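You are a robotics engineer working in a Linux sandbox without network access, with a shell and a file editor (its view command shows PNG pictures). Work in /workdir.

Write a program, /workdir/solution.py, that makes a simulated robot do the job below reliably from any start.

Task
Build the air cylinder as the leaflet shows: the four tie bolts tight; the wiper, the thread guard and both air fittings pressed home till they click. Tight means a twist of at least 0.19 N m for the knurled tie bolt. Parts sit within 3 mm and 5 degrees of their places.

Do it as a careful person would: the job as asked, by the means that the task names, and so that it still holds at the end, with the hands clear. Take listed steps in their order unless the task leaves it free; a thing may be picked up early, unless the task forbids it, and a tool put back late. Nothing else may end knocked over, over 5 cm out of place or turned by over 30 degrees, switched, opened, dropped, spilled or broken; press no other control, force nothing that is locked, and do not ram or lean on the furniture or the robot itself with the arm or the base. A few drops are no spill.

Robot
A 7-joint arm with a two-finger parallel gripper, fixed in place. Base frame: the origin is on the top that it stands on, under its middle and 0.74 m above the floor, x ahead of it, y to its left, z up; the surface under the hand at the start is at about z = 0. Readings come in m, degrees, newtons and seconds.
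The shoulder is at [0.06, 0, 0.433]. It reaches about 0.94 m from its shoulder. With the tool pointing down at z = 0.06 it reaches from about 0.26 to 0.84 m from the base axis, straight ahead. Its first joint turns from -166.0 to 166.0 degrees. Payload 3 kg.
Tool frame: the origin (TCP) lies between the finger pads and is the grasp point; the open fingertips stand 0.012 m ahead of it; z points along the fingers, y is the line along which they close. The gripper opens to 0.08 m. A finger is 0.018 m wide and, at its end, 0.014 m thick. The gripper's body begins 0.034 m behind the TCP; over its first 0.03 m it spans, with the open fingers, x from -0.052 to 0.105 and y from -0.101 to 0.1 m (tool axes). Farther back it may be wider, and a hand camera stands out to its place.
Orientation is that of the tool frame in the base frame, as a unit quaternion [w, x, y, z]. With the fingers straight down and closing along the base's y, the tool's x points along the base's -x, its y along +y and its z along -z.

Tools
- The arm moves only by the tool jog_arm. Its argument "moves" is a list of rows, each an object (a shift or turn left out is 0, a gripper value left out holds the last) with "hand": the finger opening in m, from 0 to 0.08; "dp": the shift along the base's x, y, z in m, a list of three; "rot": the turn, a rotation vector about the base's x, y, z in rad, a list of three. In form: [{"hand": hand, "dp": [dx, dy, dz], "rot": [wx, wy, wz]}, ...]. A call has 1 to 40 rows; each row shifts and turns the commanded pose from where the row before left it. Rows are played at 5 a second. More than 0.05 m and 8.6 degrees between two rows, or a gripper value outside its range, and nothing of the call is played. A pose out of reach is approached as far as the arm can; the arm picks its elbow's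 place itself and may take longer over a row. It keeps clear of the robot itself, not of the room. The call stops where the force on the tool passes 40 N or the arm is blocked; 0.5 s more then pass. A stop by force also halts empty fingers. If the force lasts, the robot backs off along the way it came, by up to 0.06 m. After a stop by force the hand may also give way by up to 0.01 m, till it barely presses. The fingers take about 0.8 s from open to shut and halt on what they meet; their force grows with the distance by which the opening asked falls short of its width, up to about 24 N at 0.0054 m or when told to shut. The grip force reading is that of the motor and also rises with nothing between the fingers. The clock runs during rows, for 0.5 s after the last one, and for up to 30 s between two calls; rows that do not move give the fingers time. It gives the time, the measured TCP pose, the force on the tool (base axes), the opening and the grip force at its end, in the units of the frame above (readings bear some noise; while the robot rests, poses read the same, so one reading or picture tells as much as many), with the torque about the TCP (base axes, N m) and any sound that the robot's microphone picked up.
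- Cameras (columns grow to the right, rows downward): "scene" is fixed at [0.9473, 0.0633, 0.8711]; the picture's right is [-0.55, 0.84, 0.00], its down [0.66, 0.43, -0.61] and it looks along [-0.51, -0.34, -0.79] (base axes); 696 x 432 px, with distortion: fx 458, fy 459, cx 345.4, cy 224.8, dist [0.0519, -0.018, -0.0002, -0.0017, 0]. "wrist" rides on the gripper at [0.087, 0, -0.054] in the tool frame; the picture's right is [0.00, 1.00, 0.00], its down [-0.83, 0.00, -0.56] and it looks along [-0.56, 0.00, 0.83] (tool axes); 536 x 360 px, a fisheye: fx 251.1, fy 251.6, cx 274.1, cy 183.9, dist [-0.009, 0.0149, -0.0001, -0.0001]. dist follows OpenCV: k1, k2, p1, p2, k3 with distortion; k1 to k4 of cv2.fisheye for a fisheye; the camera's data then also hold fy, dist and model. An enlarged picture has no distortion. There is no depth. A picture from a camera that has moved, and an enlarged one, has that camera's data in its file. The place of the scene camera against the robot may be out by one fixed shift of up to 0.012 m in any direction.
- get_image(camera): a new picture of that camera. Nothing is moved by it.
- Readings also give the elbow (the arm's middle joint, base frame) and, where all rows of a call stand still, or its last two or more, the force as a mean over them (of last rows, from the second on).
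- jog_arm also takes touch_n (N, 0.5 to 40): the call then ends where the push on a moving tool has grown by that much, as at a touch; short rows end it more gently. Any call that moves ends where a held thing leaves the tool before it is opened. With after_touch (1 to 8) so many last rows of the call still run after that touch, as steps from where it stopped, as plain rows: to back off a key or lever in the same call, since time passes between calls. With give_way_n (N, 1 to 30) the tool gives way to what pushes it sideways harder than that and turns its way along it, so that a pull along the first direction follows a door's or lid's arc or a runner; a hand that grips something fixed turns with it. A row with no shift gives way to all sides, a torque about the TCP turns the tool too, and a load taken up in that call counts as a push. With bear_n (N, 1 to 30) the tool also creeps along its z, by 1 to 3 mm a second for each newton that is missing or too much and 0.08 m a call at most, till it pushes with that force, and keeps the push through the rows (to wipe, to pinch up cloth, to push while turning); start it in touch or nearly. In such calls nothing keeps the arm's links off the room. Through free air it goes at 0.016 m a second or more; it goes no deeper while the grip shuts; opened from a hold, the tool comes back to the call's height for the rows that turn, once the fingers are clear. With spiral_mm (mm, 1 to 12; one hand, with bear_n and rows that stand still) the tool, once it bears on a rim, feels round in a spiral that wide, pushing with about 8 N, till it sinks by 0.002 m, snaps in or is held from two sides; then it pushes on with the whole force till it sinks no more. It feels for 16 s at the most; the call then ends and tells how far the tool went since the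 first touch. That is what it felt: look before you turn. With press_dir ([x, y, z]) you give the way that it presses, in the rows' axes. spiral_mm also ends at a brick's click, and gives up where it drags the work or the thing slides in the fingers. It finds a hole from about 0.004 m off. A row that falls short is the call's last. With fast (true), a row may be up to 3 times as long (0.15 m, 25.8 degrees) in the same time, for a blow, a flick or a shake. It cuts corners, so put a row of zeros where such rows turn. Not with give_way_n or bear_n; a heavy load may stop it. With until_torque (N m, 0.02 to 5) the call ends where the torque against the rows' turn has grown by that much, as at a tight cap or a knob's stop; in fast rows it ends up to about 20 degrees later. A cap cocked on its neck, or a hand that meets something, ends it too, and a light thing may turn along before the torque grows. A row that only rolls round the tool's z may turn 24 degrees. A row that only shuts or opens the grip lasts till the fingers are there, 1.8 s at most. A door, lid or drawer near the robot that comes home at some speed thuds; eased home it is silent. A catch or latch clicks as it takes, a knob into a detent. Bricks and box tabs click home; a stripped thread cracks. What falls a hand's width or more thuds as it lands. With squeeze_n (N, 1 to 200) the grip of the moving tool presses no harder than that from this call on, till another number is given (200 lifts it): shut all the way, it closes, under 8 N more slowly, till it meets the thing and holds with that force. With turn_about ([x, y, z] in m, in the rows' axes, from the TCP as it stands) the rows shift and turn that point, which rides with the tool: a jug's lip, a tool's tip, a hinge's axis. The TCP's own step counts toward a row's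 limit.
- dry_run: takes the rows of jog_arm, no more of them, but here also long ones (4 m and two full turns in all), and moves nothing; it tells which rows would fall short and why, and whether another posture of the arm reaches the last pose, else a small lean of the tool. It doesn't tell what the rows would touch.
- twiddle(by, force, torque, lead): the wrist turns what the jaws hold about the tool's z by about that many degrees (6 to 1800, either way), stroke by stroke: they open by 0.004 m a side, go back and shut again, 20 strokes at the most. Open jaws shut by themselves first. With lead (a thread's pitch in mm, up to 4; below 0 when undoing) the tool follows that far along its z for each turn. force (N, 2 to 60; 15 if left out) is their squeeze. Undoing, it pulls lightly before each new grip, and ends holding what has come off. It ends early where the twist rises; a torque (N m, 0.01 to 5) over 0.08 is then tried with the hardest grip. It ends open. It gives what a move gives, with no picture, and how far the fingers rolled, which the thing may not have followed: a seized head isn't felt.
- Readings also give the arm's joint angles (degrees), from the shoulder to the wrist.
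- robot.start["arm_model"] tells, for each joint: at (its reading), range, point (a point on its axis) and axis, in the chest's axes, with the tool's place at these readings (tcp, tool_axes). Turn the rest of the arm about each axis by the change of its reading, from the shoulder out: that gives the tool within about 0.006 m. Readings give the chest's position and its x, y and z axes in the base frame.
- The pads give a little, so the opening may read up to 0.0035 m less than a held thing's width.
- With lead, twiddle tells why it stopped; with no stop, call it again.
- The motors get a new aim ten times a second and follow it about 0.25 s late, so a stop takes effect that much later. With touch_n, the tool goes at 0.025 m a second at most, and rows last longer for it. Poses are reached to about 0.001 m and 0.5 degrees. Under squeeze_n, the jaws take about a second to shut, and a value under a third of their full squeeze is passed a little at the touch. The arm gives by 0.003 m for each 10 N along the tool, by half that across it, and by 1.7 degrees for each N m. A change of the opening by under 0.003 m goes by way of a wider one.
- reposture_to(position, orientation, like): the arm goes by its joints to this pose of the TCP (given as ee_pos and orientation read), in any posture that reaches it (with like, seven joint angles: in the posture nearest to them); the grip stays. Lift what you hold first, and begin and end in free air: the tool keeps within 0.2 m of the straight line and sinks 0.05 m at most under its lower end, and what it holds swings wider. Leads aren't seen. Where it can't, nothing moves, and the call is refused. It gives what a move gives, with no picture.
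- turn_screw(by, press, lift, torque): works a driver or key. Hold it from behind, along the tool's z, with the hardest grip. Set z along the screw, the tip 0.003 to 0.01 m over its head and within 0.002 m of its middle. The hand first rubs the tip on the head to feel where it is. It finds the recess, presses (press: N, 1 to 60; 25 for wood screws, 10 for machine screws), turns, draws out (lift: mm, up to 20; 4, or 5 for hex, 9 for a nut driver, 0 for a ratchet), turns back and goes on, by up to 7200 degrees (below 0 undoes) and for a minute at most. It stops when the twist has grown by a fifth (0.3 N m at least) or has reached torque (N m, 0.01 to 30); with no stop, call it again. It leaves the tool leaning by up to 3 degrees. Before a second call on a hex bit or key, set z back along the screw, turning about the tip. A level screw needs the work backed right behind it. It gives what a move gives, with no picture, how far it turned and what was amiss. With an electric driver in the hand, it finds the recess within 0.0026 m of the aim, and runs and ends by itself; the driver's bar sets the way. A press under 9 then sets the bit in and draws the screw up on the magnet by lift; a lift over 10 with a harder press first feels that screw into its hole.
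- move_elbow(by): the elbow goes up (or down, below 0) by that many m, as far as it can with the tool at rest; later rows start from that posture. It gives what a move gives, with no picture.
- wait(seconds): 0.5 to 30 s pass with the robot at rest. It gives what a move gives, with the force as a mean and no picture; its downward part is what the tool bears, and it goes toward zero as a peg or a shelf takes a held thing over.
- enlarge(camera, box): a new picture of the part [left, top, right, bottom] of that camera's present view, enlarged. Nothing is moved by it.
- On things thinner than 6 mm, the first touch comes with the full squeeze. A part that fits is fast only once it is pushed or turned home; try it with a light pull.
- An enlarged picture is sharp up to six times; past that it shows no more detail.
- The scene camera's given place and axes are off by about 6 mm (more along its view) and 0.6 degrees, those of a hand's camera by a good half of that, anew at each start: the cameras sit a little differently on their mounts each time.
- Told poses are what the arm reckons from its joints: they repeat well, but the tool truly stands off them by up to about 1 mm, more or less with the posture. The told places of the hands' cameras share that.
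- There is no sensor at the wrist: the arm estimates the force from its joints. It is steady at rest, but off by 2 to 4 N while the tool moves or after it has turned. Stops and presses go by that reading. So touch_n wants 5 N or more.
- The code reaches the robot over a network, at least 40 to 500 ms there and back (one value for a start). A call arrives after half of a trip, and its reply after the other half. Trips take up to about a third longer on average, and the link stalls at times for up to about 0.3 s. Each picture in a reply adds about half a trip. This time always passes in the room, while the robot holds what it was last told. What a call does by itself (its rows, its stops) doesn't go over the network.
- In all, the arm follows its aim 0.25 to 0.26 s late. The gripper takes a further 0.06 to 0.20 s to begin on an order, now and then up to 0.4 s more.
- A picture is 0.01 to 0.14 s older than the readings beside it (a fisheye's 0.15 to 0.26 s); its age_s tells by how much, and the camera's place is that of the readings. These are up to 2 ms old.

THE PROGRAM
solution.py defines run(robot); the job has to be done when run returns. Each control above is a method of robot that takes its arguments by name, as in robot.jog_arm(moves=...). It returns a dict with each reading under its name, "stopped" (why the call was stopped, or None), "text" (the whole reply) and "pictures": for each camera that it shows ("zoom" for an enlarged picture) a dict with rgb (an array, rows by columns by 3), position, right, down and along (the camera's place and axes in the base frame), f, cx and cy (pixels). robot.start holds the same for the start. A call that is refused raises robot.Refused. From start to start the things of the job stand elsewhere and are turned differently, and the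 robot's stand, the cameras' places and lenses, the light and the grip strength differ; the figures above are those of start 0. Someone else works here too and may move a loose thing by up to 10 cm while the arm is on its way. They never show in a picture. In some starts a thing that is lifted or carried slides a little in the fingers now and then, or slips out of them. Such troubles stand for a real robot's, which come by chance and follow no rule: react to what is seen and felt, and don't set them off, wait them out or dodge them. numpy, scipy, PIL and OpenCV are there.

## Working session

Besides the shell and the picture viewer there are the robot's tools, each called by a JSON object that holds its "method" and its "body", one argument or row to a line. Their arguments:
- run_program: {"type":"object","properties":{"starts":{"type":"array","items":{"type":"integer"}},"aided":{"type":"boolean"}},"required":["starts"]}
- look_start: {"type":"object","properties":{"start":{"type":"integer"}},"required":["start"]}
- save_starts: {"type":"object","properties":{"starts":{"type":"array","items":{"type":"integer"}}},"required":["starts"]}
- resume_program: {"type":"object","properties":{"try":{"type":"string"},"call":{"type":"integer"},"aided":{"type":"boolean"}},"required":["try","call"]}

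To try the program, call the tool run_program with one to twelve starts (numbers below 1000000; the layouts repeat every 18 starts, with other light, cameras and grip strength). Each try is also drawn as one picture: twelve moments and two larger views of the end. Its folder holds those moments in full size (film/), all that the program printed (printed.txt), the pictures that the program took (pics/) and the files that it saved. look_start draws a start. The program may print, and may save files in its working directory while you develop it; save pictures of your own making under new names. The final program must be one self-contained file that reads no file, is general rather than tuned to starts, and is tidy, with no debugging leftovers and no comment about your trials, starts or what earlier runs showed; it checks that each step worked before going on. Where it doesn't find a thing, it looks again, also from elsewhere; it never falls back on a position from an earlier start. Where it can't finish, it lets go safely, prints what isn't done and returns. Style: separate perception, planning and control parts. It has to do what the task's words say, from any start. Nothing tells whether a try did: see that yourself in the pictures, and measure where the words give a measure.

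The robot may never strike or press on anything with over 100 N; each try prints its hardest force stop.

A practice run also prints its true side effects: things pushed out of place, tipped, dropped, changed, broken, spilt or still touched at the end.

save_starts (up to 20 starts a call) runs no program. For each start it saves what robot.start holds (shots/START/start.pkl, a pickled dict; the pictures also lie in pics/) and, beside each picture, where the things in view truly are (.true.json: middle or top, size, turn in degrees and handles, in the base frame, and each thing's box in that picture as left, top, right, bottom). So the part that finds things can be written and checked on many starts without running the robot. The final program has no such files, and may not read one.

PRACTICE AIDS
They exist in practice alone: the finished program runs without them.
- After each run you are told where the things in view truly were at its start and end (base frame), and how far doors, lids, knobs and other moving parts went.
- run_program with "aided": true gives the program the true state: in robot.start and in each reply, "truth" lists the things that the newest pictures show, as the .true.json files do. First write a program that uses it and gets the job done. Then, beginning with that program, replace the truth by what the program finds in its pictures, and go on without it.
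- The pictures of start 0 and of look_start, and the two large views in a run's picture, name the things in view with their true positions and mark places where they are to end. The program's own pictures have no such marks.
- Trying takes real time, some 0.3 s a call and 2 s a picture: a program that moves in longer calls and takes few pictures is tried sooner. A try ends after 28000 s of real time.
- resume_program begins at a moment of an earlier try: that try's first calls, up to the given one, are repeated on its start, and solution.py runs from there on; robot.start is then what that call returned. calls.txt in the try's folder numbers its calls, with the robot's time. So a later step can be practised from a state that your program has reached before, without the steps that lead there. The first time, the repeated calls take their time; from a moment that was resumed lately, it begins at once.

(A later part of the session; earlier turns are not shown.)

{"method": "run_program", "body": {
  "starts": [158,159,160,161,162,163,164,165,166,167,168,169],
  "aided": true
}}

```text
start 158: the program ran to its end; ended at 1514 s after 492 calls; force stops 0; side effects: none; picture: runs/024_start158/film.png
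truly, at the start (base frame, m): barrel seal middle [0.247, 0.516, 0.012], turned -80.0 degrees; yellow end stop middle [0.504, 0.328, 0.007], turned -57.0 degrees; cylinder barrel middle [0.287, 0.678, 0.045], turned -84.0 degrees; piston rod middle [0.413, 0.501, 0.075], turned -12.0 degrees; sensor ring middle [0.421, 0.595, 0.005], turned 153.0 degrees; stroke spacer middle [0.489, 0.465, 0.009], turned -163.0 degrees; bumper ring middle [0.261, 0.416, 0.005], turned -17.0 degrees; cylinder head middle [0.151, 0.343, 0.021], turned 101.0 degrees; bronze rod bush middle [0.2, -0.083, 0.014], turned 155.0 degrees; knurled tie bolt middle [0.389, 0.02, 0.077], turned -89.0 degrees; knurled tie bolt middle [0.389, -0.043, 0.077], turned -89.0 degrees; knurled tie bolt middle [0.391, -0.101, 0.077], turned -89.0 degrees; knurled tie bolt middle [0.391, -0.163, 0.077], turned -89.0 degrees; rod wiper middle [0.315, 0.102, 0.009], turned 138.0 degrees; red thread guard middle [0.173, 0.632, 0.01], turned -90.0 degrees; green air fitting middle [0.33, -0.012, 0.045], turned -89.0 degrees
truly, at the end (base frame, m): barrel seal middle [0.33, 0.28, 0.029], turned -136.0 degrees; cylinder barrel middle [0.33, 0.28, 0.076], turned -64.0 degrees; cylinder head middle [0.33, 0.262, 0.135], turned -90.0 degrees; knurled tie bolt middle [0.296, 0.314, 0.097], turned -69.0 degrees; knurled tie bolt middle [0.364, 0.314, 0.097], turned -65.0 degrees; knurled tie bolt middle [0.296, 0.246, 0.097], turned -22.0 degrees; knurled tie bolt middle [0.364, 0.246, 0.097], turned -98.0 degrees; rod wiper middle [0.33, 0.28, 0.158], turned -171.0 degrees; red thread guard middle [0.33, 0.281, 0.182], turned -39.0 degrees; green air fitting middle [0.268, 0.28, 0.041], turned -74.0 degrees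; yellow air fitting middle [0.33, 0.218, 0.144], turned 1.0 degrees; seal rest middle [0.247, 0.516, 0.005], turned -80.0 degrees; air cylinder leaflet middle [0.658, 0.314, 0.133], turned -89.0 degrees
red thread guard: it is not where it was seen
The cylinder is built.

start 159: the program ran to its end; ended at 904 s after 511 calls; force stops 0; side effects: none; picture: runs/024_start159/film.png
truly, at the start (base frame, m): barrel seal middle [0.222, 0.539, 0.012], turned -90.0 degrees; yellow end stop middle [0.454, 0.729, 0.007], turned 0.0 degrees; cylinder barrel middle [0.159, 0.392, 0.045], turned -134.0 degrees; piston rod middle [0.376, 0.626, 0.075], turned 73.0 degrees; sensor ring middle [0.148, 0.722, 0.005], turned -119.0 degrees; stroke spacer middle [0.279, 0.698, 0.009], turned 172.0 degrees; bumper ring middle [0.288, 0.513, 0.005], turned -102.0 degrees; cylinder head middle [0.141, 0.266, 0.021], turned -81.0 degrees; bronze rod bush middle [0.315, 0.191, 0.014], turned 128.0 degrees; knurled tie bolt middle [0.491, 0.138, 0.077], turned -103.0 degrees; knurled tie bolt middle [0.476, 0.077, 0.077], turned -103.0 degrees; knurled tie bolt middle [0.464, 0.021, 0.077], turned -103.0 degrees; knurled tie bolt middle [0.448, -0.04, 0.077], turned -103.0 degrees; rod wiper middle [0.437, 0.242, 0.009], turned -42.0 degrees; red thread guard middle [0.207, 0.667, 0.01], turned -73.0 degrees; green air fitting middle [0.426, 0.122, 0.045], turned -103.0 degrees
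truly, at the end (base frame, m): barrel seal middle [0.33, 0.38, 0.029], turned -153.0 degrees; cylinder barrel middle [0.159, 0.392, 0.045], turned -134.0 degrees; piston rod middle [0.333, 0.377, 0.111], turned 69.0 degrees; sensor ring middle [0.333, 0.377, 0.06], turned -150.0 degrees; stroke spacer middle [0.279, 0.698, 0.009], turned 172.0 degrees; bumper ring middle [0.288, 0.513, 0.005], turned -102.0 degrees; cylinder head middle [0.141, 0.266, 0.021], turned -81.0 degrees; bronze rod bush middle [0.315, 0.191, 0.014], turned 128.0 degrees; knurled tie bolt middle [0.491, 0.138, 0.077], turned -103.0 degrees; rod wiper middle [0.437, 0.242, 0.009], turned -42.0 degrees; red thread guard middle [0.207, 0.667, 0.01], turned -73.0 degrees; seal rest middle [0.222, 0.54, 0.005], turned -90.0 degrees; air cylinder leaflet middle [0.594, 0.449, 0.133], turned -89.0 degrees; bolt stand middle [0.441, 0.057, 0.02], turned -103.0 degrees
yellow end stop: it, or a part in its way, first had to be moved
sensor ring: it does not sit in its place
sensor ring: it is not where it was seen
sensor ring: it was not found
sensor ring: it was not found
sensor ring: it was not found
sensor ring: it was not found
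sensor ring: it was not found
sensor ring: it was not found
sensor ring: it is out of the hand's reach
sensor ring: it was not found
sensor ring: it was not found
sensor ring: it is out of the hand's reach
Not fitted: sensor ring, stroke spacer, bumper ring, cylinder barrel, cylinder head, tie bolt, tie bolt, tie bolt, tie bolt, bronze rod bush, rod wiper, red thread guard, yellow air fitting, green air fitting; the tie bolts are not all tight.

start 160: the program ran to its end; ended at 1045 s after 630 calls; force stops 0; side effects: cy seal on the floor; picture: runs/024_start160/film.png
truly, at the start (base frame, m): barrel seal middle [0.109, 0.451, 0.012], turned -95.0 degrees; yellow end stop middle [0.315, 0.646, 0.007], turned -174.0 degrees; cylinder barrel middle [0.209, 0.718, 0.045], turned 90.0 degrees; piston rod middle [0.352, 0.577, 0.075], turned 161.0 degrees; sensor ring middle [0.433, 0.293, 0.005], turned -113.0 degrees; stroke spacer middle [0.562, 0.542, 0.009], turned 122.0 degrees; bumper ring middle [0.446, 0.423, 0.005], turned 65.0 degrees; cylinder head middle [0.247, 0.133, 0.021], turned -116.0 degrees; bronze rod bush middle [0.201, -0.043, 0.014], turned -127.0 degrees; knurled tie bolt middle [0.415, 0.121, 0.077], turned -90.0 degrees; knurled tie bolt middle [0.414, 0.058, 0.077], turned -90.0 degrees; knurled tie bolt middle [0.415, 0.001, 0.077], turned -90.0 degrees; knurled tie bolt middle [0.414, -0.062, 0.077], turned -90.0 degrees; rod wiper middle [0.333, -0.149, 0.009], turned -19.0 degrees; red thread guard middle [0.239, 0.598, 0.01], turned 18.0 degrees; green air fitting middle [0.355, 0.09, 0.045], turned -90.0 degrees
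truly, at the end (base frame, m): yellow end stop middle [0.28, 0.33, 0.029], turned 172.0 degrees; cylinder barrel middle [0.209, 0.718, 0.045], turned 90.0 degrees; piston rod middle [0.352, 0.577, 0.075], turned 161.0 degrees; sensor ring middle [0.433, 0.293, 0.005], turned -113.0 degrees; stroke spacer middle [0.562, 0.542, 0.009], turned 122.0 degrees; bumper ring middle [0.446, 0.423, 0.005], turned 65.0 degrees; cylinder head middle [0.247, 0.133, 0.021], turned -116.0 degrees; red thread guard middle [0.239, 0.598, 0.01], turned 18.0 degrees; green air fitting middle [0.355, 0.09, 0.045], turned -90.0 degrees
barrel seal: it slipped out of the fingers
barrel seal: it was not found
barrel seal: it was not found
barrel seal: it was not found
barrel seal: it was not found
barrel seal: it was not found
barrel seal: it was not found
barrel seal: it was not found
barrel seal: it was not found
barrel seal: it was not found
barrel seal: it was not found
barrel seal: it was not found
Not fitted: barrel seal, piston rod, sensor ring, stroke spacer, bumper ring, cylinder barrel, cylinder head, tie bolt, tie bolt, tie bolt, tie bolt, bronze rod bush, rod wiper, red thread guard, yellow air fitting, green air fitting; the tie bolts are not all tight.

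start 161: the program ran to its end; ended at 833 s after 471 calls; force stops 3, the hardest at 44 N; side effects: none; picture: runs/024_start161/film.png
truly, at the start (base frame, m): barrel seal middle [0.492, 0.17, 0.012], turned -99.0 degrees; yellow end stop middle [0.671, 0.081, 0.007], turned 106.0 degrees; cylinder barrel middle [0.793, 0.081, 0.045], turned 148.0 degrees; piston rod middle [0.356, 0.123, 0.075], turned -107.0 degrees; sensor ring middle [0.736, 0.215, 0.005], turned -125.0 degrees; stroke spacer middle [0.633, 0.009, 0.009], turned 68.0 degrees; bumper ring middle [0.832, 0.151, 0.005], turned 60.0 degrees; cylinder head middle [0.539, -0.101, 0.021], turned 70.0 degrees; bronze rod bush middle [0.113, -0.173, 0.014], turned 158.0 degrees; knurled tie bolt middle [0.376, -0.354, 0.077], turned -153.0 degrees; knurled tie bolt middle [0.32, -0.382, 0.077], turned -153.0 degrees; knurled tie bolt middle [0.269, -0.408, 0.077], turned -153.0 degrees; knurled tie bolt middle [0.213, -0.436, 0.077], turned -153.0 degrees; rod wiper middle [0.067, -0.238, 0.009], turned 13.0 degrees; red thread guard middle [0.611, 0.3, 0.01], turned 4.0 degrees; green air fitting middle [0.322, -0.315, 0.045], turned -153.0 degrees
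truly, at the end (base frame, m): barrel seal middle [0.432, -0.035, 0.029], turned -114.0 degrees; yellow end stop middle [0.432, -0.035, 0.029], turned 87.0 degrees; cylinder barrel middle [0.793, 0.081, 0.045], turned 148.0 degrees; piston rod middle [0.539, 0.331, 0.016], turned -27.0 degrees; sensor ring middle [0.525, 0.296, 0.021], turned -21.0 degrees; stroke spacer middle [0.545, 0.347, 0.014], turned 157.0 degrees; bumper ring middle [0.832, 0.151, 0.005], turned 60.0 degrees; cylinder head middle [0.539, -0.101, 0.021], turned 70.0 degrees; bronze rod bush middle [0.113, -0.173, 0.014], turned 158.0 degrees; knurled tie bolt middle [0.376, -0.354, 0.077], turned -153.0 degrees; knurled tie bolt middle [0.32, -0.382, 0.077], turned -153.0 degrees; knurled tie bolt middle [0.269, -0.408, 0.077], turned -153.0 degrees; knurled tie bolt middle [0.213, -0.436, 0.077], turned -153.0 degrees; rod wiper middle [0.067, -0.238, 0.009], turned 13.0 degrees; red thread guard middle [0.611, 0.3, 0.01], turned 4.0 degrees; green air fitting middle [0.322, -0.315, 0.045], turned -153.0 degrees
sensor ring: the fingers did not close on it
stroke spacer: it did not go in
stroke spacer: it did not go in
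stroke spacer: the arm fell short (stopped in row 4: the force on the tool passed its limit at 40 N (the readings are from after the stop); the commanded pose is now the measured one)
stroke spacer: it did not go in
stroke spacer: it did not go in
stroke spacer: the arm fell short (stopped in row 4: the force on the tool passed its limit at 40 N (the readings are from after the stop); the commanded pose is now the measured one)
stroke spacer: it did not go in
stroke spacer: it did not go in
stroke spacer: the arm fell short (stopped in row 4: the force on the tool passed its limit at 44 N (the readings are from after the stop); the commanded pose is now the measured one)
stroke spacer: it did not go in
stroke spacer: it did not go in
stroke spacer: it slipped out of the fingers
Not fitted: stroke spacer, bumper ring, cylinder barrel, cylinder head, tie bolt, tie bolt, tie bolt, tie bolt, bronze rod bush, rod wiper, red thread guard, yellow air fitting, green air fitting; the tie bolts are not all tight.

start 162: the program ran to its end; ended at 1601 s after 506 calls; force stops 0; side effects: none; picture: runs/024_start162/film.png
truly, at the start (base frame, m): barrel seal middle [0.505, -0.178, 0.012], turned -179.0 degrees; yellow end stop middle [0.591, -0.311, 0.007], turned 67.0 degrees; cylinder barrel middle [0.395, -0.448, 0.045], turned -4.0 degrees; piston rod middle [0.784, -0.301, 0.075], turned -168.0 degrees; sensor ring middle [0.671, -0.472, 0.005], turned 78.0 degrees; stroke spacer middle [0.506, -0.079, 0.009], turned 67.0 degrees; bumper ring middle [0.73, -0.228, 0.005], turned -95.0 degrees; cylinder head middle [0.359, -0.16, 0.021], turned -158.0 degrees; bronze rod bush middle [-0.008, -0.422, 0.014], turned -109.0 degrees; knurled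 tie bolt middle [0.26, -0.41, 0.077], turned -167.0 degrees; knurled tie bolt middle [0.199, -0.423, 0.077], turned -167.0 degrees; knurled tie bolt middle [0.143, -0.437, 0.077], turned -167.0 degrees; knurled tie bolt middle [0.082, -0.45, 0.077], turned -167.0 degrees; rod wiper middle [0.18, -0.267, 0.009], turned 95.0 degrees; red thread guard middle [0.507, -0.46, 0.01], turned -45.0 degrees; green air fitting middle [0.217, -0.359, 0.045], turned -167.0 degrees
truly, at the end (base frame, m): barrel seal middle [0.43, -0.33, 0.029], turned -174.0 degrees; cylinder barrel middle [0.43, -0.33, 0.076], turned 16.0 degrees; cylinder head middle [0.412, -0.33, 0.135], turned -180.0 degrees; knurled tie bolt middle [0.396, -0.364, 0.097], turned 158.0 degrees; knurled tie bolt middle [0.464, -0.296, 0.097], turned -162.0 degrees; knurled tie bolt middle [0.396, -0.296, 0.097], turned -131.0 degrees; knurled tie bolt middle [0.464, -0.364, 0.097], turned -142.0 degrees; rod wiper middle [0.43, -0.33, 0.158], turned 105.0 degrees; red thread guard middle [0.43, -0.33, 0.182], turned 0.0 degrees; green air fitting middle [0.43, -0.268, 0.041], turned -158.0 degrees; yellow air fitting middle [0.368, -0.33, 0.145], turned -87.0 degrees; seal rest middle [0.506, -0.177, 0.005], turned -179.0 degrees; bolt stand middle [0.165, -0.401, 0.02], turned -167.0 degrees; air cylinder leaflet middle [0.381, -0.628, 0.133], turned 175.0 degrees
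cylinder head: it slipped out of the fingers
The cylinder is built.

start 163: the program ran to its end; ended at 1694 s after 505 calls; force stops 0; side effects: none; picture: runs/024_start163/film.png
truly, at the start (base frame, m): barrel seal middle [0.144, 0.618, 0.012], turned -122.0 degrees; yellow end stop middle [0.036, 0.673, 0.007], turned 37.0 degrees; cylinder barrel middle [0.434, 0.646, 0.045], turned 66.0 degrees; piston rod middle [0.358, 0.785, 0.075], turned 151.0 degrees; sensor ring middle [0.167, 0.8, 0.005], turned 117.0 degrees; stroke spacer middle [0.314, 0.664, 0.009], turned -71.0 degrees; bumper ring middle [0.494, 0.486, 0.005], turned 81.0 degrees; cylinder head middle [0.146, 0.462, 0.021], turned -24.0 degrees; bronze rod bush middle [0.48, 0.222, 0.014], turned 127.0 degrees; knurled tie bolt middle [0.411, 0.272, 0.077], turned -107.0 degrees; knurled tie bolt middle [0.391, 0.213, 0.077], turned -107.0 degrees; knurled tie bolt middle [0.375, 0.157, 0.077], turned -107.0 degrees; knurled tie bolt middle [0.356, 0.098, 0.077], turned -107.0 degrees; rod wiper middle [0.561, 0.14, 0.009], turned -39.0 degrees; red thread guard middle [0.248, 0.727, 0.01], turned -13.0 degrees; green air fitting middle [0.344, 0.26, 0.045], turned -107.0 degrees
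truly, at the end (base frame, m): cylinder barrel middle [0.33, 0.48, 0.076], turned 116.0 degrees; cylinder head middle [0.33, 0.462, 0.135], turned -90.0 degrees; knurled tie bolt middle [0.364, 0.446, 0.097], turned -134.0 degrees; knurled tie bolt middle [0.296, 0.446, 0.097], turned -66.0 degrees; knurled tie bolt middle [0.364, 0.514, 0.097], turned -85.0 degrees; knurled tie bolt middle [0.296, 0.514, 0.097], turned -103.0 degrees; rod wiper middle [0.33, 0.48, 0.158], turned 47.0 degrees; red thread guard middle [0.33, 0.48, 0.182], turned -39.0 degrees; green air fitting middle [0.268, 0.48, 0.041], turned -96.0 degrees; yellow air fitting middle [0.33, 0.418, 0.144], turned 3.0 degrees; seal rest middle [0.145, 0.618, 0.005], turned -122.0 degrees; bolt stand middle [0.355, 0.194, 0.02], turned -107.0 degrees; air cylinder leaflet middle [0.646, 0.436, 0.133], turned -91.0 degrees
yellow end stop: it is not where it was seen
The cylinder is built.

start 164: the program ran to its end; ended at 1653 s after 493 calls; force stops 0; side effects: none; picture: runs/024_start164/film.png
truly, at the start (base frame, m): barrel seal middle [0.263, 0.469, 0.012], turned -130.0 degrees; yellow end stop middle [0.289, 0.731, 0.007], turned 128.0 degrees; cylinder barrel middle [0.431, 0.179, 0.045], turned -123.0 degrees; piston rod middle [0.377, 0.471, 0.075], turned 115.0 degrees; sensor ring middle [0.145, 0.284, 0.005], turned 23.0 degrees; stroke spacer middle [0.395, 0.276, 0.009], turned -176.0 degrees; bumper ring middle [0.393, 0.57, 0.005], turned -69.0 degrees; cylinder head middle [0.238, 0.078, 0.021], turned 30.0 degrees; bronze rod bush middle [0.451, -0.192, 0.014], turned -53.0 degrees; knurled tie bolt middle [0.432, 0.063, 0.077], turned -94.0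 degrees; knurled tie bolt middle [0.428, 0.0, 0.077], turned -94.0 degrees; knurled tie bolt middle [0.425, -0.057, 0.077], turned -94.0 degrees; knurled tie bolt middle [0.42, -0.119, 0.077], turned -94.0 degrees; rod wiper middle [0.218, -0.105, 0.009], turned -32.0 degrees; red thread guard middle [0.427, 0.627, 0.01], turned 146.0 degrees; green air fitting middle [0.371, 0.036, 0.045], turned -94.0 degrees
truly, at the end (base frame, m): cylinder barrel middle [0.28, 0.28, 0.076], turned -133.0 degrees; cylinder head middle [0.28, 0.262, 0.135], turned -90.0 degrees; knurled tie bolt middle [0.314, 0.246, 0.097], turned -127.0 degrees; knurled tie bolt middle [0.314, 0.314, 0.097], turned -66.0 degrees; knurled tie bolt middle [0.246, 0.246, 0.097], turned -49.0 degrees; knurled tie bolt middle [0.246, 0.314, 0.097], turned -42.0 degrees; rod wiper middle [0.28, 0.28, 0.158], turned -2.0 degrees; red thread guard middle [0.28, 0.28, 0.182], turned 141.0 degrees; green air fitting middle [0.218, 0.28, 0.041], turned -38.0 degrees; yellow air fitting middle [0.28, 0.218, 0.144], turned -173.0 degrees; seal rest middle [0.263, 0.469, 0.005], turned -130.0 degrees; air cylinder leaflet middle [0.597, 0.311, 0.133], turned -89.0 degrees; bolt stand middle [0.397, -0.026, 0.02], turned -94.0 degrees
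The cylinder is built.

start 165: the program ran to its end; ended at 1666 s after 481 calls; force stops 0; side effects: none; picture: runs/024_start165/film.png
truly, at the start (base frame, m): barrel seal middle [0.28, 0.506, 0.012], turned -105.0 degrees; yellow end stop middle [0.193, 0.373, 0.007], turned 66.0 degrees; cylinder barrel middle [0.448, 0.533, 0.045], turned -180.0 degrees; piston rod middle [0.515, 0.664, 0.075], turned -62.0 degrees; sensor ring middle [0.415, 0.645, 0.005], turned -3.0 degrees; stroke spacer middle [0.484, 0.321, 0.009], turned 133.0 degrees; bumper ring middle [0.185, 0.633, 0.005], turned 137.0 degrees; cylinder head middle [0.468, 0.227, 0.021], turned -3.0 degrees; bronze rod bush middle [0.179, 0.261, 0.014], turned -71.0 degrees; knurled tie bolt middle [0.438, 0.131, 0.077], turned -92.0 degrees; knurled tie bolt middle [0.435, 0.068, 0.077], turned -92.0 degrees; knurled tie bolt middle [0.434, 0.011, 0.077], turned -92.0 degrees; knurled tie bolt middle [0.431, -0.052, 0.077], turned -92.0 degrees; rod wiper middle [0.61, -0.015, 0.009], turned -60.0 degrees; red thread guard middle [0.156, 0.447, 0.01], turned 180.0 degrees; green air fitting middle [0.377, 0.102, 0.045], turned -92.0 degrees
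truly, at the end (base frame, m): cylinder barrel middle [0.33, 0.33, 0.076], turned -125.0 degrees; cylinder head middle [0.33, 0.312, 0.135], turned -90.0 degrees; knurled tie bolt middle [0.364, 0.296, 0.097], turned -128.0 degrees; knurled tie bolt middle [0.296, 0.364, 0.097], turned -71.0 degrees; knurled tie bolt middle [0.364, 0.364, 0.097], turned -63.0 degrees; knurled tie bolt middle [0.296, 0.296, 0.097], turned -4.0 degrees; rod wiper middle [0.33, 0.33, 0.158], turned 11.0 degrees; red thread guard middle [0.33, 0.33, 0.182], turned 165.0 degrees; green air fitting middle [0.268, 0.33, 0.041], turned -116.0 degrees; yellow air fitting middle [0.33, 0.268, 0.145], turned -2.0 degrees; seal rest middle [0.281, 0.506, 0.005], turned -105.0 degrees; bolt stand middle [0.405, 0.041, 0.02], turned -92.0 degrees; air cylinder leaflet middle [0.662, 0.393, 0.133], turned -90.0 degrees
The cylinder is built.

start 166: the program ran to its end; ended at 463 s after 184 calls; force stops 0; side effects: none; picture: runs/024_start166/film.png
truly, at the start (base frame, m): barrel seal middle [0.25, 0.558, 0.012], turned -88.0 degrees; yellow end stop middle [0.168, 0.667, 0.007], turned 170.0 degrees; cylinder barrel middle [0.375, 0.686, 0.045], turned 100.0 degrees; piston rod middle [0.065, 0.697, 0.075], turned 5.0 degrees; sensor ring middle [0.476, 0.52, 0.005], turned 53.0 degrees; stroke spacer middle [0.372, 0.605, 0.009], turned 93.0 degrees; bumper ring middle [0.548, 0.621, 0.005], turned -50.0 degrees; cylinder head middle [0.127, 0.333, 0.021], turned 50.0 degrees; bronze rod bush middle [0.331, 0.186, 0.014], turned -78.0 degrees; knurled tie bolt middle [0.454, 0.202, 0.077], turned -82.0 degrees; knurled tie bolt middle [0.461, 0.14, 0.077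], turned -82.0 degrees; knurled tie bolt middle [0.47, 0.083, 0.077], turned -82.0 degrees; knurled tie bolt middle [0.477, 0.021, 0.077], turned -82.0 degrees; rod wiper middle [0.191, 0.007, 0.009], turned 0.0 degrees; red thread guard middle [0.15, 0.567, 0.01], turned 2.0 degrees; green air fitting middle [0.399, 0.164, 0.045], turned -82.0 degrees
truly, at the end (base frame, m): barrel seal middle [0.33, 0.38, 0.029], turned -108.0 degrees; yellow end stop middle [0.33, 0.38, 0.029], turned 150.0 degrees; cylinder barrel middle [0.375, 0.686, 0.045], turned 100.0 degrees; piston rod middle [0.33, 0.381, 0.111], turned -25.0 degrees; sensor ring middle [0.33, 0.381, 0.06], turned 60.0 degrees; stroke spacer middle [0.33, 0.381, 0.074], turned 96.0 degrees; bumper ring middle [0.556, 0.681, 0.005], turned -49.0 degrees; cylinder head middle [0.127, 0.333, 0.021], turned 50.0 degrees; bronze rod bush middle [0.331, 0.186, 0.014], turned -78.0 degrees; knurled tie bolt middle [0.454, 0.202, 0.077], turned -82.0 degrees; knurled tie bolt middle [0.47, 0.083, 0.077], turned -82.0 degrees; knurled tie bolt middle [0.477, 0.021, 0.077], turned -82.0 degrees; rod wiper middle [0.191, 0.007, 0.009], turned 0.0 degrees; red thread guard middle [0.15, 0.567, 0.01], turned 2.0 degrees; green air fitting middle [0.399, 0.164, 0.045], turned -82.0 degrees; seal rest middle [0.25, 0.559, 0.005], turned -88.0 degrees
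bumper ring: it is not where it was seen
bumper ring: it is out of the hand's reach
bumper ring: it is out of the hand's reach
bumper ring: it is out of the hand's reach
bumper ring: it is out of the hand's reach
bumper ring: it is out of the hand's reach
bumper ring: it is out of the hand's reach
bumper ring: it is out of the hand's reach
bumper ring: it is out of the hand's reach
bumper ring: it is out of the hand's reach
bumper ring: it is out of the hand's reach
bumper ring: it is out of the hand's reach
Not fitted: bumper ring, cylinder barrel, cylinder head, tie bolt, tie bolt, tie bolt, tie bolt, bronze rod bush, rod wiper, red thread guard, yellow air fitting, green air fitting; the tie bolts are not all tight.

start 167: the program ran to its end; ended at 1696 s after 500 calls; force stops 0; side effects: none; picture: runs/024_start167/film.png
truly, at the start (base frame, m): barrel seal middle [0.601, 0.151, 0.012], turned -112.0 degrees; yellow end stop middle [0.297, -0.102, 0.007], turned -81.0 degrees; cylinder barrel middle [0.34, 0.183, 0.045], turned 166.0 degrees; piston rod middle [0.717, 0.118, 0.075], turned 25.0 degrees; sensor ring middle [0.495, -0.146, 0.005], turned -10.0 degrees; stroke spacer middle [0.321, 0.047, 0.009], turned -172.0 degrees; bumper ring middle [0.736, 0.228, 0.005], turned 10.0 degrees; cylinder head middle [0.197, -0.056, 0.021], turned -138.0 degrees; bronze rod bush middle [0.152, -0.248, 0.014], turned 111.0 degrees; knurled tie bolt middle [0.392, -0.308, 0.077], turned -151.0 degrees; knurled tie bolt middle [0.337, -0.338, 0.077], turned -151.0 degrees; knurled tie bolt middle [0.287, -0.367, 0.077], turned -151.0 degrees; knurled tie bolt middle [0.232, -0.396, 0.077], turned -151.0 degrees; rod wiper middle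 [0.311, -0.534, 0.009], turned -144.0 degrees; red thread guard middle [0.609, -0.077, 0.01], turned 93.0 degrees; green air fitting middle [0.335, -0.271, 0.045], turned -151.0 degrees
truly, at the end (base frame, m): barrel seal middle [0.432, -0.035, 0.029], turned -113.0 degrees; cylinder barrel middle [0.432, -0.035, 0.076], turned -179.0 degrees; piston rod middle [0.432, -0.036, 0.111], turned 14.0 degrees; cylinder head middle [0.419, -0.048, 0.135], turned -135.0 degrees; knurled tie bolt middle [0.431, -0.083, 0.097], turned -114.0 degrees; knurled tie bolt middle [0.479, -0.035, 0.097], turned -136.0 degrees; knurled tie bolt middle [0.383, -0.035, 0.097], turned 165.0 degrees; knurled tie bolt middle [0.431, 0.013, 0.097], turned -120.0 degrees; rod wiper middle [0.431, -0.035, 0.158], turned -70.0 degrees; red thread guard middle [0.432, -0.036, 0.182], turned 92.0 degrees; green air fitting middle [0.388, 0.008, 0.041], turned -91.0 degrees; yellow air fitting middle [0.388, -0.079, 0.144], turned -47.0 degrees; seal rest middle [0.601, 0.15, 0.005], turned -112.0 degrees; air cylinder leaflet middle [0.719, -0.199, 0.133], turned -138.0 degrees; bolt stand middle [0.298, -0.326, 0.02], turned -151.0 degrees
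stroke spacer: it is not where it was seen
The cylinder is built.

start 168: the program ran to its end; ended at 1827 s after 558 calls; force stops 1, the hardest at 40 N; side effects: none; picture: runs/024_start168/film.png
truly, at the start (base frame, m): barrel seal middle [0.314, 0.359, 0.012], turned -72.0 degrees; yellow end stop middle [0.228, 0.501, 0.007], turned -32.0 degrees; cylinder barrel middle [0.469, 0.136, 0.045], turned -87.0 degrees; piston rod middle [0.556, 0.49, 0.075], turned -137.0 degrees; sensor ring middle [0.307, 0.64, 0.005], turned 19.0 degrees; stroke spacer middle [0.159, 0.339, 0.009], turned -67.0 degrees; bumper ring middle [0.428, 0.385, 0.005], turned -134.0 degrees; cylinder head middle [0.312, -0.027, 0.021], turned -166.0 degrees; bronze rod bush middle [0.209, -0.161, 0.014], turned 112.0 degrees; knurled tie bolt middle [0.483, -0.044, 0.077], turned -84.0 degrees; knurled tie bolt middle [0.489, -0.107, 0.077], turned -84.0 degrees; knurled tie bolt middle [0.496, -0.164, 0.077], turned -84.0 degrees; knurled tie bolt middle [0.502, -0.226, 0.077], turned -84.0 degrees; rod wiper middle [0.305, -0.216, 0.009], turned 128.0 degrees; red thread guard middle [0.21, 0.427, 0.01], turned -113.0 degrees; green air fitting middle [0.427, -0.082, 0.045], turned -84.0 degrees
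truly, at the end (base frame, m): cylinder barrel middle [0.33, 0.18, 0.076], turned -67.0 degrees; piston rod middle [0.33, 0.18, 0.111], turned -138.0 degrees; cylinder head middle [0.33, 0.162, 0.135], turned -90.0 degrees; knurled tie bolt middle [0.364, 0.146, 0.097], turned -111.0 degrees; knurled tie bolt middle [0.296, 0.146, 0.097], turned 96.0 degrees; knurled tie bolt middle [0.296, 0.214, 0.097], turned -96.0 degrees; knurled tie bolt middle [0.364, 0.214, 0.097], turned -48.0 degrees; rod wiper middle [0.33, 0.18, 0.158], turned -103.0 degrees; red thread guard middle [0.33, 0.18, 0.182], turned -154.0 degrees; green air fitting middle [0.268, 0.18, 0.041], turned 83.0 degrees; yellow air fitting middle [0.33, 0.118, 0.144], turned -16.0 degrees; seal rest middle [0.314, 0.36, 0.005], turned -72.0 degrees
piston rod: it does not sit in its place
cylinder barrel: something has been moved
tie bolt: something has been moved
yellow air fitting: it has not clicked
The cylinder is built.

start 169: the program ran to its end; ended at 1625 s after 483 calls; force stops 0; side effects: none; picture: runs/024_start169/film.png
truly, at the start (base frame, m): barrel seal middle [0.327, 0.442, 0.012], turned -97.0 degrees; yellow end stop middle [0.412, 0.429, 0.007], turned -56.0 degrees; cylinder barrel middle [0.328, 0.674, 0.045], turned -12.0 degrees; piston rod middle [0.413, 0.661, 0.075], turned -45.0 degrees; sensor ring middle [0.185, 0.317, 0.005], turned -3.0 degrees; stroke spacer middle [0.48, 0.528, 0.009], turned 113.0 degrees; bumper ring middle [0.485, 0.449, 0.005], turned 120.0 degrees; cylinder head middle [0.22, 0.085, 0.021], turned -143.0 degrees; bronze rod bush middle [0.182, 0.242, 0.014], turned -16.0 degrees; knurled tie bolt middle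 [0.48, 0.134, 0.077], turned -80.0 degrees; knurled tie bolt middle [0.49, 0.072, 0.077], turned -80.0 degrees; knurled tie bolt middle [0.501, 0.015, 0.077], turned -80.0 degrees; knurled tie bolt middle [0.511, -0.047, 0.077], turned -80.0 degrees; rod wiper middle [0.323, -0.106, 0.009], turned 48.0 degrees; red thread guard middle [0.431, 0.537, 0.01], turned -55.0 degrees; green air fitting middle [0.426, 0.093, 0.045], turned -80.0 degrees
truly, at the end (base frame, m): cylinder barrel middle [0.33, 0.28, 0.076], turned -92.0 degrees; cylinder head middle [0.33, 0.262, 0.135], turned -90.0 degrees; knurled tie bolt middle [0.296, 0.314, 0.097], turned -94.0 degrees; knurled tie bolt middle [0.364, 0.246, 0.097], turned -101.0 degrees; knurled tie bolt middle [0.296, 0.246, 0.097], turned -25.0 degrees; knurled tie bolt middle [0.364, 0.314, 0.097], turned -58.0 degrees; rod wiper middle [0.33, 0.28, 0.158], turned 147.0 degrees; red thread guard middle [0.33, 0.28, 0.182], turned -81.0 degrees; green air fitting middle [0.268, 0.28, 0.041], turned 174.0 degrees; yellow air fitting middle [0.33, 0.218, 0.145], turned 69.0 degrees; seal rest middle [0.327, 0.442, 0.005], turned -97.0 degrees; bolt stand middle [0.466, 0.039, 0.02], turned -80.0 degrees; air cylinder leaflet middle [0.659, 0.267, 0.133], turned -89.0 degrees
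The cylinder is built.
```

```bash
cd /workdir && ls && wc -l src/*.py && ls tries 2>/dev/null | tail -15
```

```text
dev
pics
runs
shots
solution.py
src
start0
   107 src/a_head.py
   178 src/b_shapes.py
   115 src/c_parts.py
   157 src/d_view.py
   134 src/e_search.py
   241 src/f_bench.py
   105 src/g_kin.py
   173 src/h_plan.py
   142 src/i_grasp.py
   138 src/k_arm.py
   252 src/l_handler.py
   306 src/m_job.py
  2048 total
```

```bash
cd /workdir && cat src/m_job.py
```

```text
# ======================================================================================
# The job
# ======================================================================================

class Job(Handler):
    """The steps of the leaflet, each checked and, where it went wrong, tried again."""

    ATTEMPTS = 12
    NUDGES = np.array([(0, 0, 0), (0, 0, 0), (1.2, 0, 0), (-1.2, 0, 0), (0, 1.2, 0), (0, -1.2, 0)]) * MM
    TIGHT, TORQUE = 0.19, 0.25
    STEADY_FOLD = 168  # with the elbow bent farther, the hand sways as it turns

    def __init__(self, robot):
        super().__init__(robot)
        self.tightened = False

    def seat_of(self, step, mate=None):
        mate = self.bench.thing(step.mate).pose if mate is None else mate
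        return mate @ frame(turn("z", step.yaw), np.array(step.seat) * MM)

    def hover_of(self, step):
        """The height over its seat from which a part is lowered."""
        rod = self.bench.thing(ROD)
        if not rod.loose and step.seat[:2] == (0, 0):
            return rod.pose[2, 3] + ROD.shape.height + 0.014 - self.seat_of(step)[2, 3]
        return (step.gates[0] + step.headroom) * MM

    def hovers(self, step, thing, hold):
        """Stances from which a part that is held like that can be lowered into its place."""
        space = Space(self.arm.kinematics, self.bench.bodies(thing), step.width * MM + 0.006)
        lowest = (step.release + step.slack / 2) * MM
        for stance in placings(space, step.kind, raised(self.seat_of(step), lowest), hold, self.arm.joints):
            hover = space.beside(stance, (self.hover_of(step) - lowest) * UP)
            if hover and space.hand_gap(hover.pose) > min(space.hand_gap(stance.pose) - 0.5 * MM, 0):
                yield hover

    def sight_seat(self, step):
        """The seat as it appears from the arm's present posture."""
        mate = self.bench.thing(step.mate)
        view = self.look(mate.middle, mate.kind.shape.reach)
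        freedom = freedom_of((0.001, 0.001, 0.0005), (0, 0, 0.5 if mate.kind.symmetry else 0))
        fit = refine([view], mate.kind.shape, mate.pose, freedom, self.bench.bodies(mate), windows=(4, 3, 2, 1.5, 1))
        dbg('mate', fit.support, fit.share, (fit.pose - mate.pose)[:3, 3] / MM, wrap(heading(fit.pose) - heading(mate.pose)))
        return self.seat_of(step, fit.pose if fit.support > FAIR_FIT else None)

    def pick_ups(self, step, thing, *without):
        """Stances just before a grasp of the part; first those with which it is best taken and put in."""
        space, emptied = (Space(self.arm.kinematics, self.bench.bodies(*without, *more), opening_for(step)) for more in ((), (thing,)))
        strains = {}

        def hold_of(grasp):
            return step.kind.handier(inverse(grasp.pose) @ thing.pose)

        def whole_strain(grasp):
            key = round(pitch_of(hold_of(grasp))), round(tool_yaw(grasp.pose)) * bool(step.kind.symmetry)
            if key not in strains:
                strains[key] = next((hover.strain for hover in self.hovers(step, thing, hold_of(grasp))), 5 * CONTORTED)
            return grasp.strain + effort(self.arm.joints, grasp.joints) / 2 + strains[key]

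        clear = [grasp for grasp in grasps(emptied, step, thing.pose, self.arm.joints) if space.hand_gap(grasp.pose) > 0]
        for grasp in sorted(clear, key=whole_strain):
            laden = Space(self.arm.kinematics, self.bench.bodies(thing, *without), step.width * MM, (step.kind.shape, hold_of(grasp)))
            before, after = standoff(space, emptied, thing, grasp), laden.beside(grasp, lift_for(step.kind) * UP)
            if before and after and space.way_up(before, self.bench.floor()) and laden.way_up(after, self.bench.floor(thing)):
                yield before

    def pick_up(self, step, thing):
        """Picks the part up. Tells whether there was a way to."""
        self.ready_hand(step)
        way = self.set_out(self.space(), self.pick_ups(step, thing))
        if way:
            self.grip(step, thing, self.approach(step, thing, way))
        return bool(way)

    def fetch(self, step, thing):
        """Picks the part up, if need be with a makeshift grip; or else another one that stands in the way."""
        if not thing.support:
            self.seek(thing)
        grips = grips_for(step, thing.pose)
        if any(self.pick_up(grip, thing) for grip in grips):
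            return
        others = [(way, other) for way, other in zip(STEPS, self.bench.parts) if other.loose and other.support and other is not thing]
        for way, other in sorted(others, key=lambda pair: norm(pair[1].middle - thing.middle) + pair[1].kind.sunk):
            if any(any(self.pick_ups(grip, thing, other)) for grip in grips[:2]) and self.pick_up(way, other):
                return
        thing.support = 0.0
        raise Setback("it is out of the hand's reach")

    def insert(self, step, thing):
        """Lowers the held part into its place; where it catches, lifts it and aims anew, unless it is stuck fast."""
        arm, hover = self.arm, self.hover_of(step)
        for nudge in self.NUDGES:
            self.measure_hold()
            seat = self.sight_seat(step)
            if not thing.kind.symmetry:
                seat = frame(aligning(thing.pose[:3, 2], UP) @ thing.pose[:3, :3], seat[:3, 3])
            goal = shifted(seat @ inverse(self.hold), turn("z", tool_yaw(arm.aim)) @ nudge)
            arm.move(raised(goal, hover - 0.004), 0.05)
            if self.sink(step, goal):
                return
            dbg('CAUGHT')
            if arm.line(raised(goal, hover), 0.025, touch_n=18):
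                return
        raise Hindered("it did not go in")

    def sink(self, step, goal):
        """Lowers the hand toward goal. Tells whether the part got deep enough and, if it should, clicked."""
        arm, clicks, bottom = self.arm, self.arm.clicks, (step.release or -4) * MM

        def is_deep():
            dbg('down', (arm.pose - goal)[:3, 3] / MM)
            return (arm.pose - goal)[2, 3] < (step.gates[-1] - 3 if step.clicks else step.release + step.slack) * MM

        for _ in range(len(step.gates) + 1):
            arm.lower(raised(goal, bottom), np.array([*step.gates, step.release]) * MM - bottom)
            if is_deep() or arm.press(0.008, 13):
                break
        if not is_deep():
            return False
        for force in (12, 20, 30) if step.clicks else ():
            arm.press(0.012, force)
            dbg('pressed', force, (arm.pose - goal)[:3, 3] / MM, arm.clicks - clicks)
            if arm.clicks > clicks:
                arm.press(0.003, 10)
                dbg('home', (arm.pose - goal)[:3, 3] / MM)
                break
        return arm.clicks > clicks or not step.clicks

    def inspect(self, step, thing, proud=0.0, reach=0.005):
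        """Looks for a part on the axis of its seat, within reach of standing that proud.
        Returns how far it does stand proud, or None if it is not seen there."""
        seat, shape, others = self.seat_of(step), thing.kind.shape, self.bench.bodies(thing)
        expected, top = raised(seat, proud), min(shape.height, 0.05)
        view = self.look(apply(expected, (*shape.middle[:2], shape.height - top / 2)), np.hypot(shape.radius, top / 2) + reach + 0.003)
        freedom = freedom_of((0.0002, 0.0002, 0.003), (0, 0, 1 if thing.kind.symmetry else 0))
        guess = slide(view, shape, expected, reach, np.array([UP, view.tool[:3, 1] * MM / reach]), others)
        fit = refine([view], shape, guess.pose, freedom, others, prior=expected)
        dbg('seated', fit.support, fit.share, (fit.pose - seat)[:3, 3] / MM, fit.pose[2, 3] / MM, wrap(heading(fit.pose) - heading(seat)))
        vivid = thing.kind.colour in ("yellow", "green", "red", "blue")
        if fit.support < WEAK_FIT or fit.share < 0.25 or (vivid and not self.bench.has_colour(view, thing.kind, fit.pose)):
            return None
        thing.adopt(fit)
        return (fit.pose - seat)[2, 3]

    def is_seated(self, step, thing):
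        """Looks from where the hand is and, in doubt, from more sides."""
        seat = self.seat_of(step)
        self.inspect(step, thing)
        for yaws in (range(0, 180, 30), range(180, 360, 30)):
            if not thing.is_at(seat) and self.visit(apply(seat, thing.kind.shape.middle), 0.2, yaws=yaws):
                self.inspect(step, thing, 0.008, 0.012)
        if not thing.is_at(seat):
            fit = self.pinpoint(thing, Fit(thing.pose if thing.support else raised(seat, 2 * MM)))
            if fit.support > max(FAIR_FIT, thing.support):
                thing.adopt(fit)
        return thing.is_at(seat)

    def tamp(self, step):
        """Pats a part that was dropped into the base's pocket with the fingertips, so that it falls flat."""
        arm, spot = self.arm, apply(self.bench.base.pose, (0, 0, BASE.shape.height + PAD[:, 2].max()))
        self.withdraw()
        arm.open_hand(2 * (step.kind.face[0] - 7) * MM)
        yaw, space = tool_yaw(arm.aim), self.space(self.bench.thing(step.kind))
        for aside in (90, 0):
            poses = [(tool_pose(spot + 0.025 * UP, yaw + aside + half_turn), 0) for half_turn in (0, 180)]
            if self.go_to(space, best_stances(space, poses, arm.joints)):
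                arm.lower(raised(arm.aim, -0.026), [0.001, 0.006])

    def fit_part(self, step, thing):
        """One attempt to bring a part into its place, unless it was lost over that place and has fallen in."""
        seat = self.seat_of(step)
        lost_there = thing.astray and not (self.held or thing.support) and thing.is_over(seat)
        if not (lost_there and self.is_seated(step, thing)) or step.clicks:
            self.bring(step, thing)
            self.put_in(step, thing)
        thing.pose, thing.loose = at_height(thing.pose, seat[2, 3]), False

    def bring(self, step, thing):
        """Carries the part to over its place."""
        if not self.held:
            self.fetch(step, thing)
        if self.grip_used is not step:
            self.set_down()
            raise Setback("it, or a part in its way, first had to be moved")
        if len(self.spoilt) % 3 == 2 or not self.go_to(self.space(), self.hovers(step, thing, self.hold)):
            self.set_down()
            raise Hindered("it needs a new grip")

    def put_in(self, step, thing):
        """Puts the part in, lets go, and makes sure that it has clicked or is seen to sit there."""
        clicks = self.arm.clicks
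        try:
            self.insert(step, thing)
            self.let_go()
        except Slipped:
            self.lose()
            self.arm.open_hand(0.02)
        if step.clicks:
            if self.arm.clicks <= clicks:
                raise Setback("it has not clicked")
            thing.adopt(Fit(self.seat_of(step), CLEAR_FIT))
        elif not self.is_seated(step, thing):
            if step.kind not in (STOP, SEAL):
                raise Setback("it does not sit in its place")
            self.tamp(step)
            thing.support = 0.0
            raise Setback("it did not lie flat in its place")

    def turn_bolt(self, step, bolt, upto):
        """Turns a bolt on till it has run upto mm down its thread, or till it is tight.
        Returns how far it was turned, and the twist at which it stopped or else 0."""
        arm, turned, twist = self.arm, 0.0, 0.0
        self.ready_hand(step)
        space, without = self.space(), self.space(bolt, fold=self.STEADY_FOLD)
        stances = grasps(without, step, bolt.pose, arm.joints, pitches=[0])
        if not self.go_to(space, filter(None, (standoff(space, without, bolt, stance) for stance in stances))):
            raise Setback("a bolt is out of the hand's reach")
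        seat = self.sight_seat(step)
        angle = (upto - bolt.run) / BOLT_PITCH * 360
        while twist == 0 and turned < angle - 10:
            arm.move(grasp_pose(step, raised(seat, -BOLT_SINK * bolt.run * MM), tool_yaw(arm.aim), 0), touch_n=8)
            rolled, twist = arm.screw(min(angle - turned, 1800), self.TORQUE)
            turned, bolt.run = turned + max(rolled, 30), min(bolt.run + rolled / 360 * BOLT_PITCH, BOLT_TRAVEL)
            bolt.pose = raised(seat, -BOLT_SINK * bolt.run * MM)
            dbg('turned', rolled, bolt.run, twist)
        arm.unwind()
        arm.move(at_height(arm.aim, self.CLEAR_HEIGHT + 0.015))
        if twist is None:
            raise Hindered("the hand was stopped while turning it")
        return turned, twist

    def tighten(self):
        """Brings two opposite bolts down together, so that the head stays level, then the other two;
        and since each bolt eases its neighbours, goes round till none of them gives any more."""
        bolts = [(step, thing) for step, thing in zip(STEPS, self.bench.parts) if step.kind is BOLT]
        for (step, bolt), short in zip(bolts, (0.3, 0.1)):
            self.persist("running a tie bolt down", self.turn_bolt, step, bolt, BOLT_TRAVEL - short)
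        for _ in range(4):
            if max(self.persist("tightening a tie bolt", self.tighten_bolt, step, bolt) for step, bolt in bolts) < 60:
                break
        self.tightened = True

    def tighten_bolt(self, step, bolt):
        """A bolt is tight when it takes the twist and has come all the way down. Returns how far it was turned."""
        turned, twist = self.turn_bolt(step, bolt, 2 * BOLT_TRAVEL)
        proud = self.inspect(step, bolt, -BOLT_TRAVEL * MM / 2)
        if proud is not None:
            bolt.run = np.clip(-proud / MM / BOLT_SINK, 0, BOLT_TRAVEL)
        if twist < self.TIGHT or bolt.run < BOLT_TRAVEL - 2:
            raise Hindered("it is not tight yet")
        return turned

    def prepare(self):
        self.find_base()
        self.calibrate()
        self.find_leaflet()
        for view in self.overviews():
            self.bench.notice(view, 0.8)

    def persist(self, name, action, *arguments):
        """Repeats an action till it goes through without a setback."""
        self.spoilt = []
        for attempt in range(1, self.ATTEMPTS + 1):
            try:
                return action(*arguments)
            except Setback as setback:
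                dbg('SETBACK', setback)
                print(f"{name}: {setback}")
                if isinstance(setback, Hindered):
                    self.spoilt.append(self.target)
                if self.held and not self.arm.gripping:
                    self.lose()
                self.bench.settle()
                if attempt == self.ATTEMPTS:
                    raise

    def do(self, index):
        step, thing = STEPS[index], self.bench.parts[index]
        if step.kind is BUSH:
            self.tighten()
            dbg('=====', 'bush proper')
        self.persist(thing.kind.name, self.fit_part, step, thing)

    def stand_clear(self):
        """Puts down whatever is still held, and takes the hand away."""
        if self.held:
            self.set_down()
        self.withdraw()

    def run(self):
        done = 0
        try:
            self.persist("looking round", self.prepare)
            while done < len(STEPS):
                self.do(done)
                done += 1
            print("The cylinder is built.")
        except Setback:
            left = [step.kind.name for step in STEPS[done:]]
            print("Not fitted:", ", ".join(left) + ("; the tie bolts are not all tight." if not self.tightened else "."))
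        with contextlib.suppress(Setback):
            self.persist("standing clear", self.stand_clear)


def run(robot):
    Job(robot).run()
```

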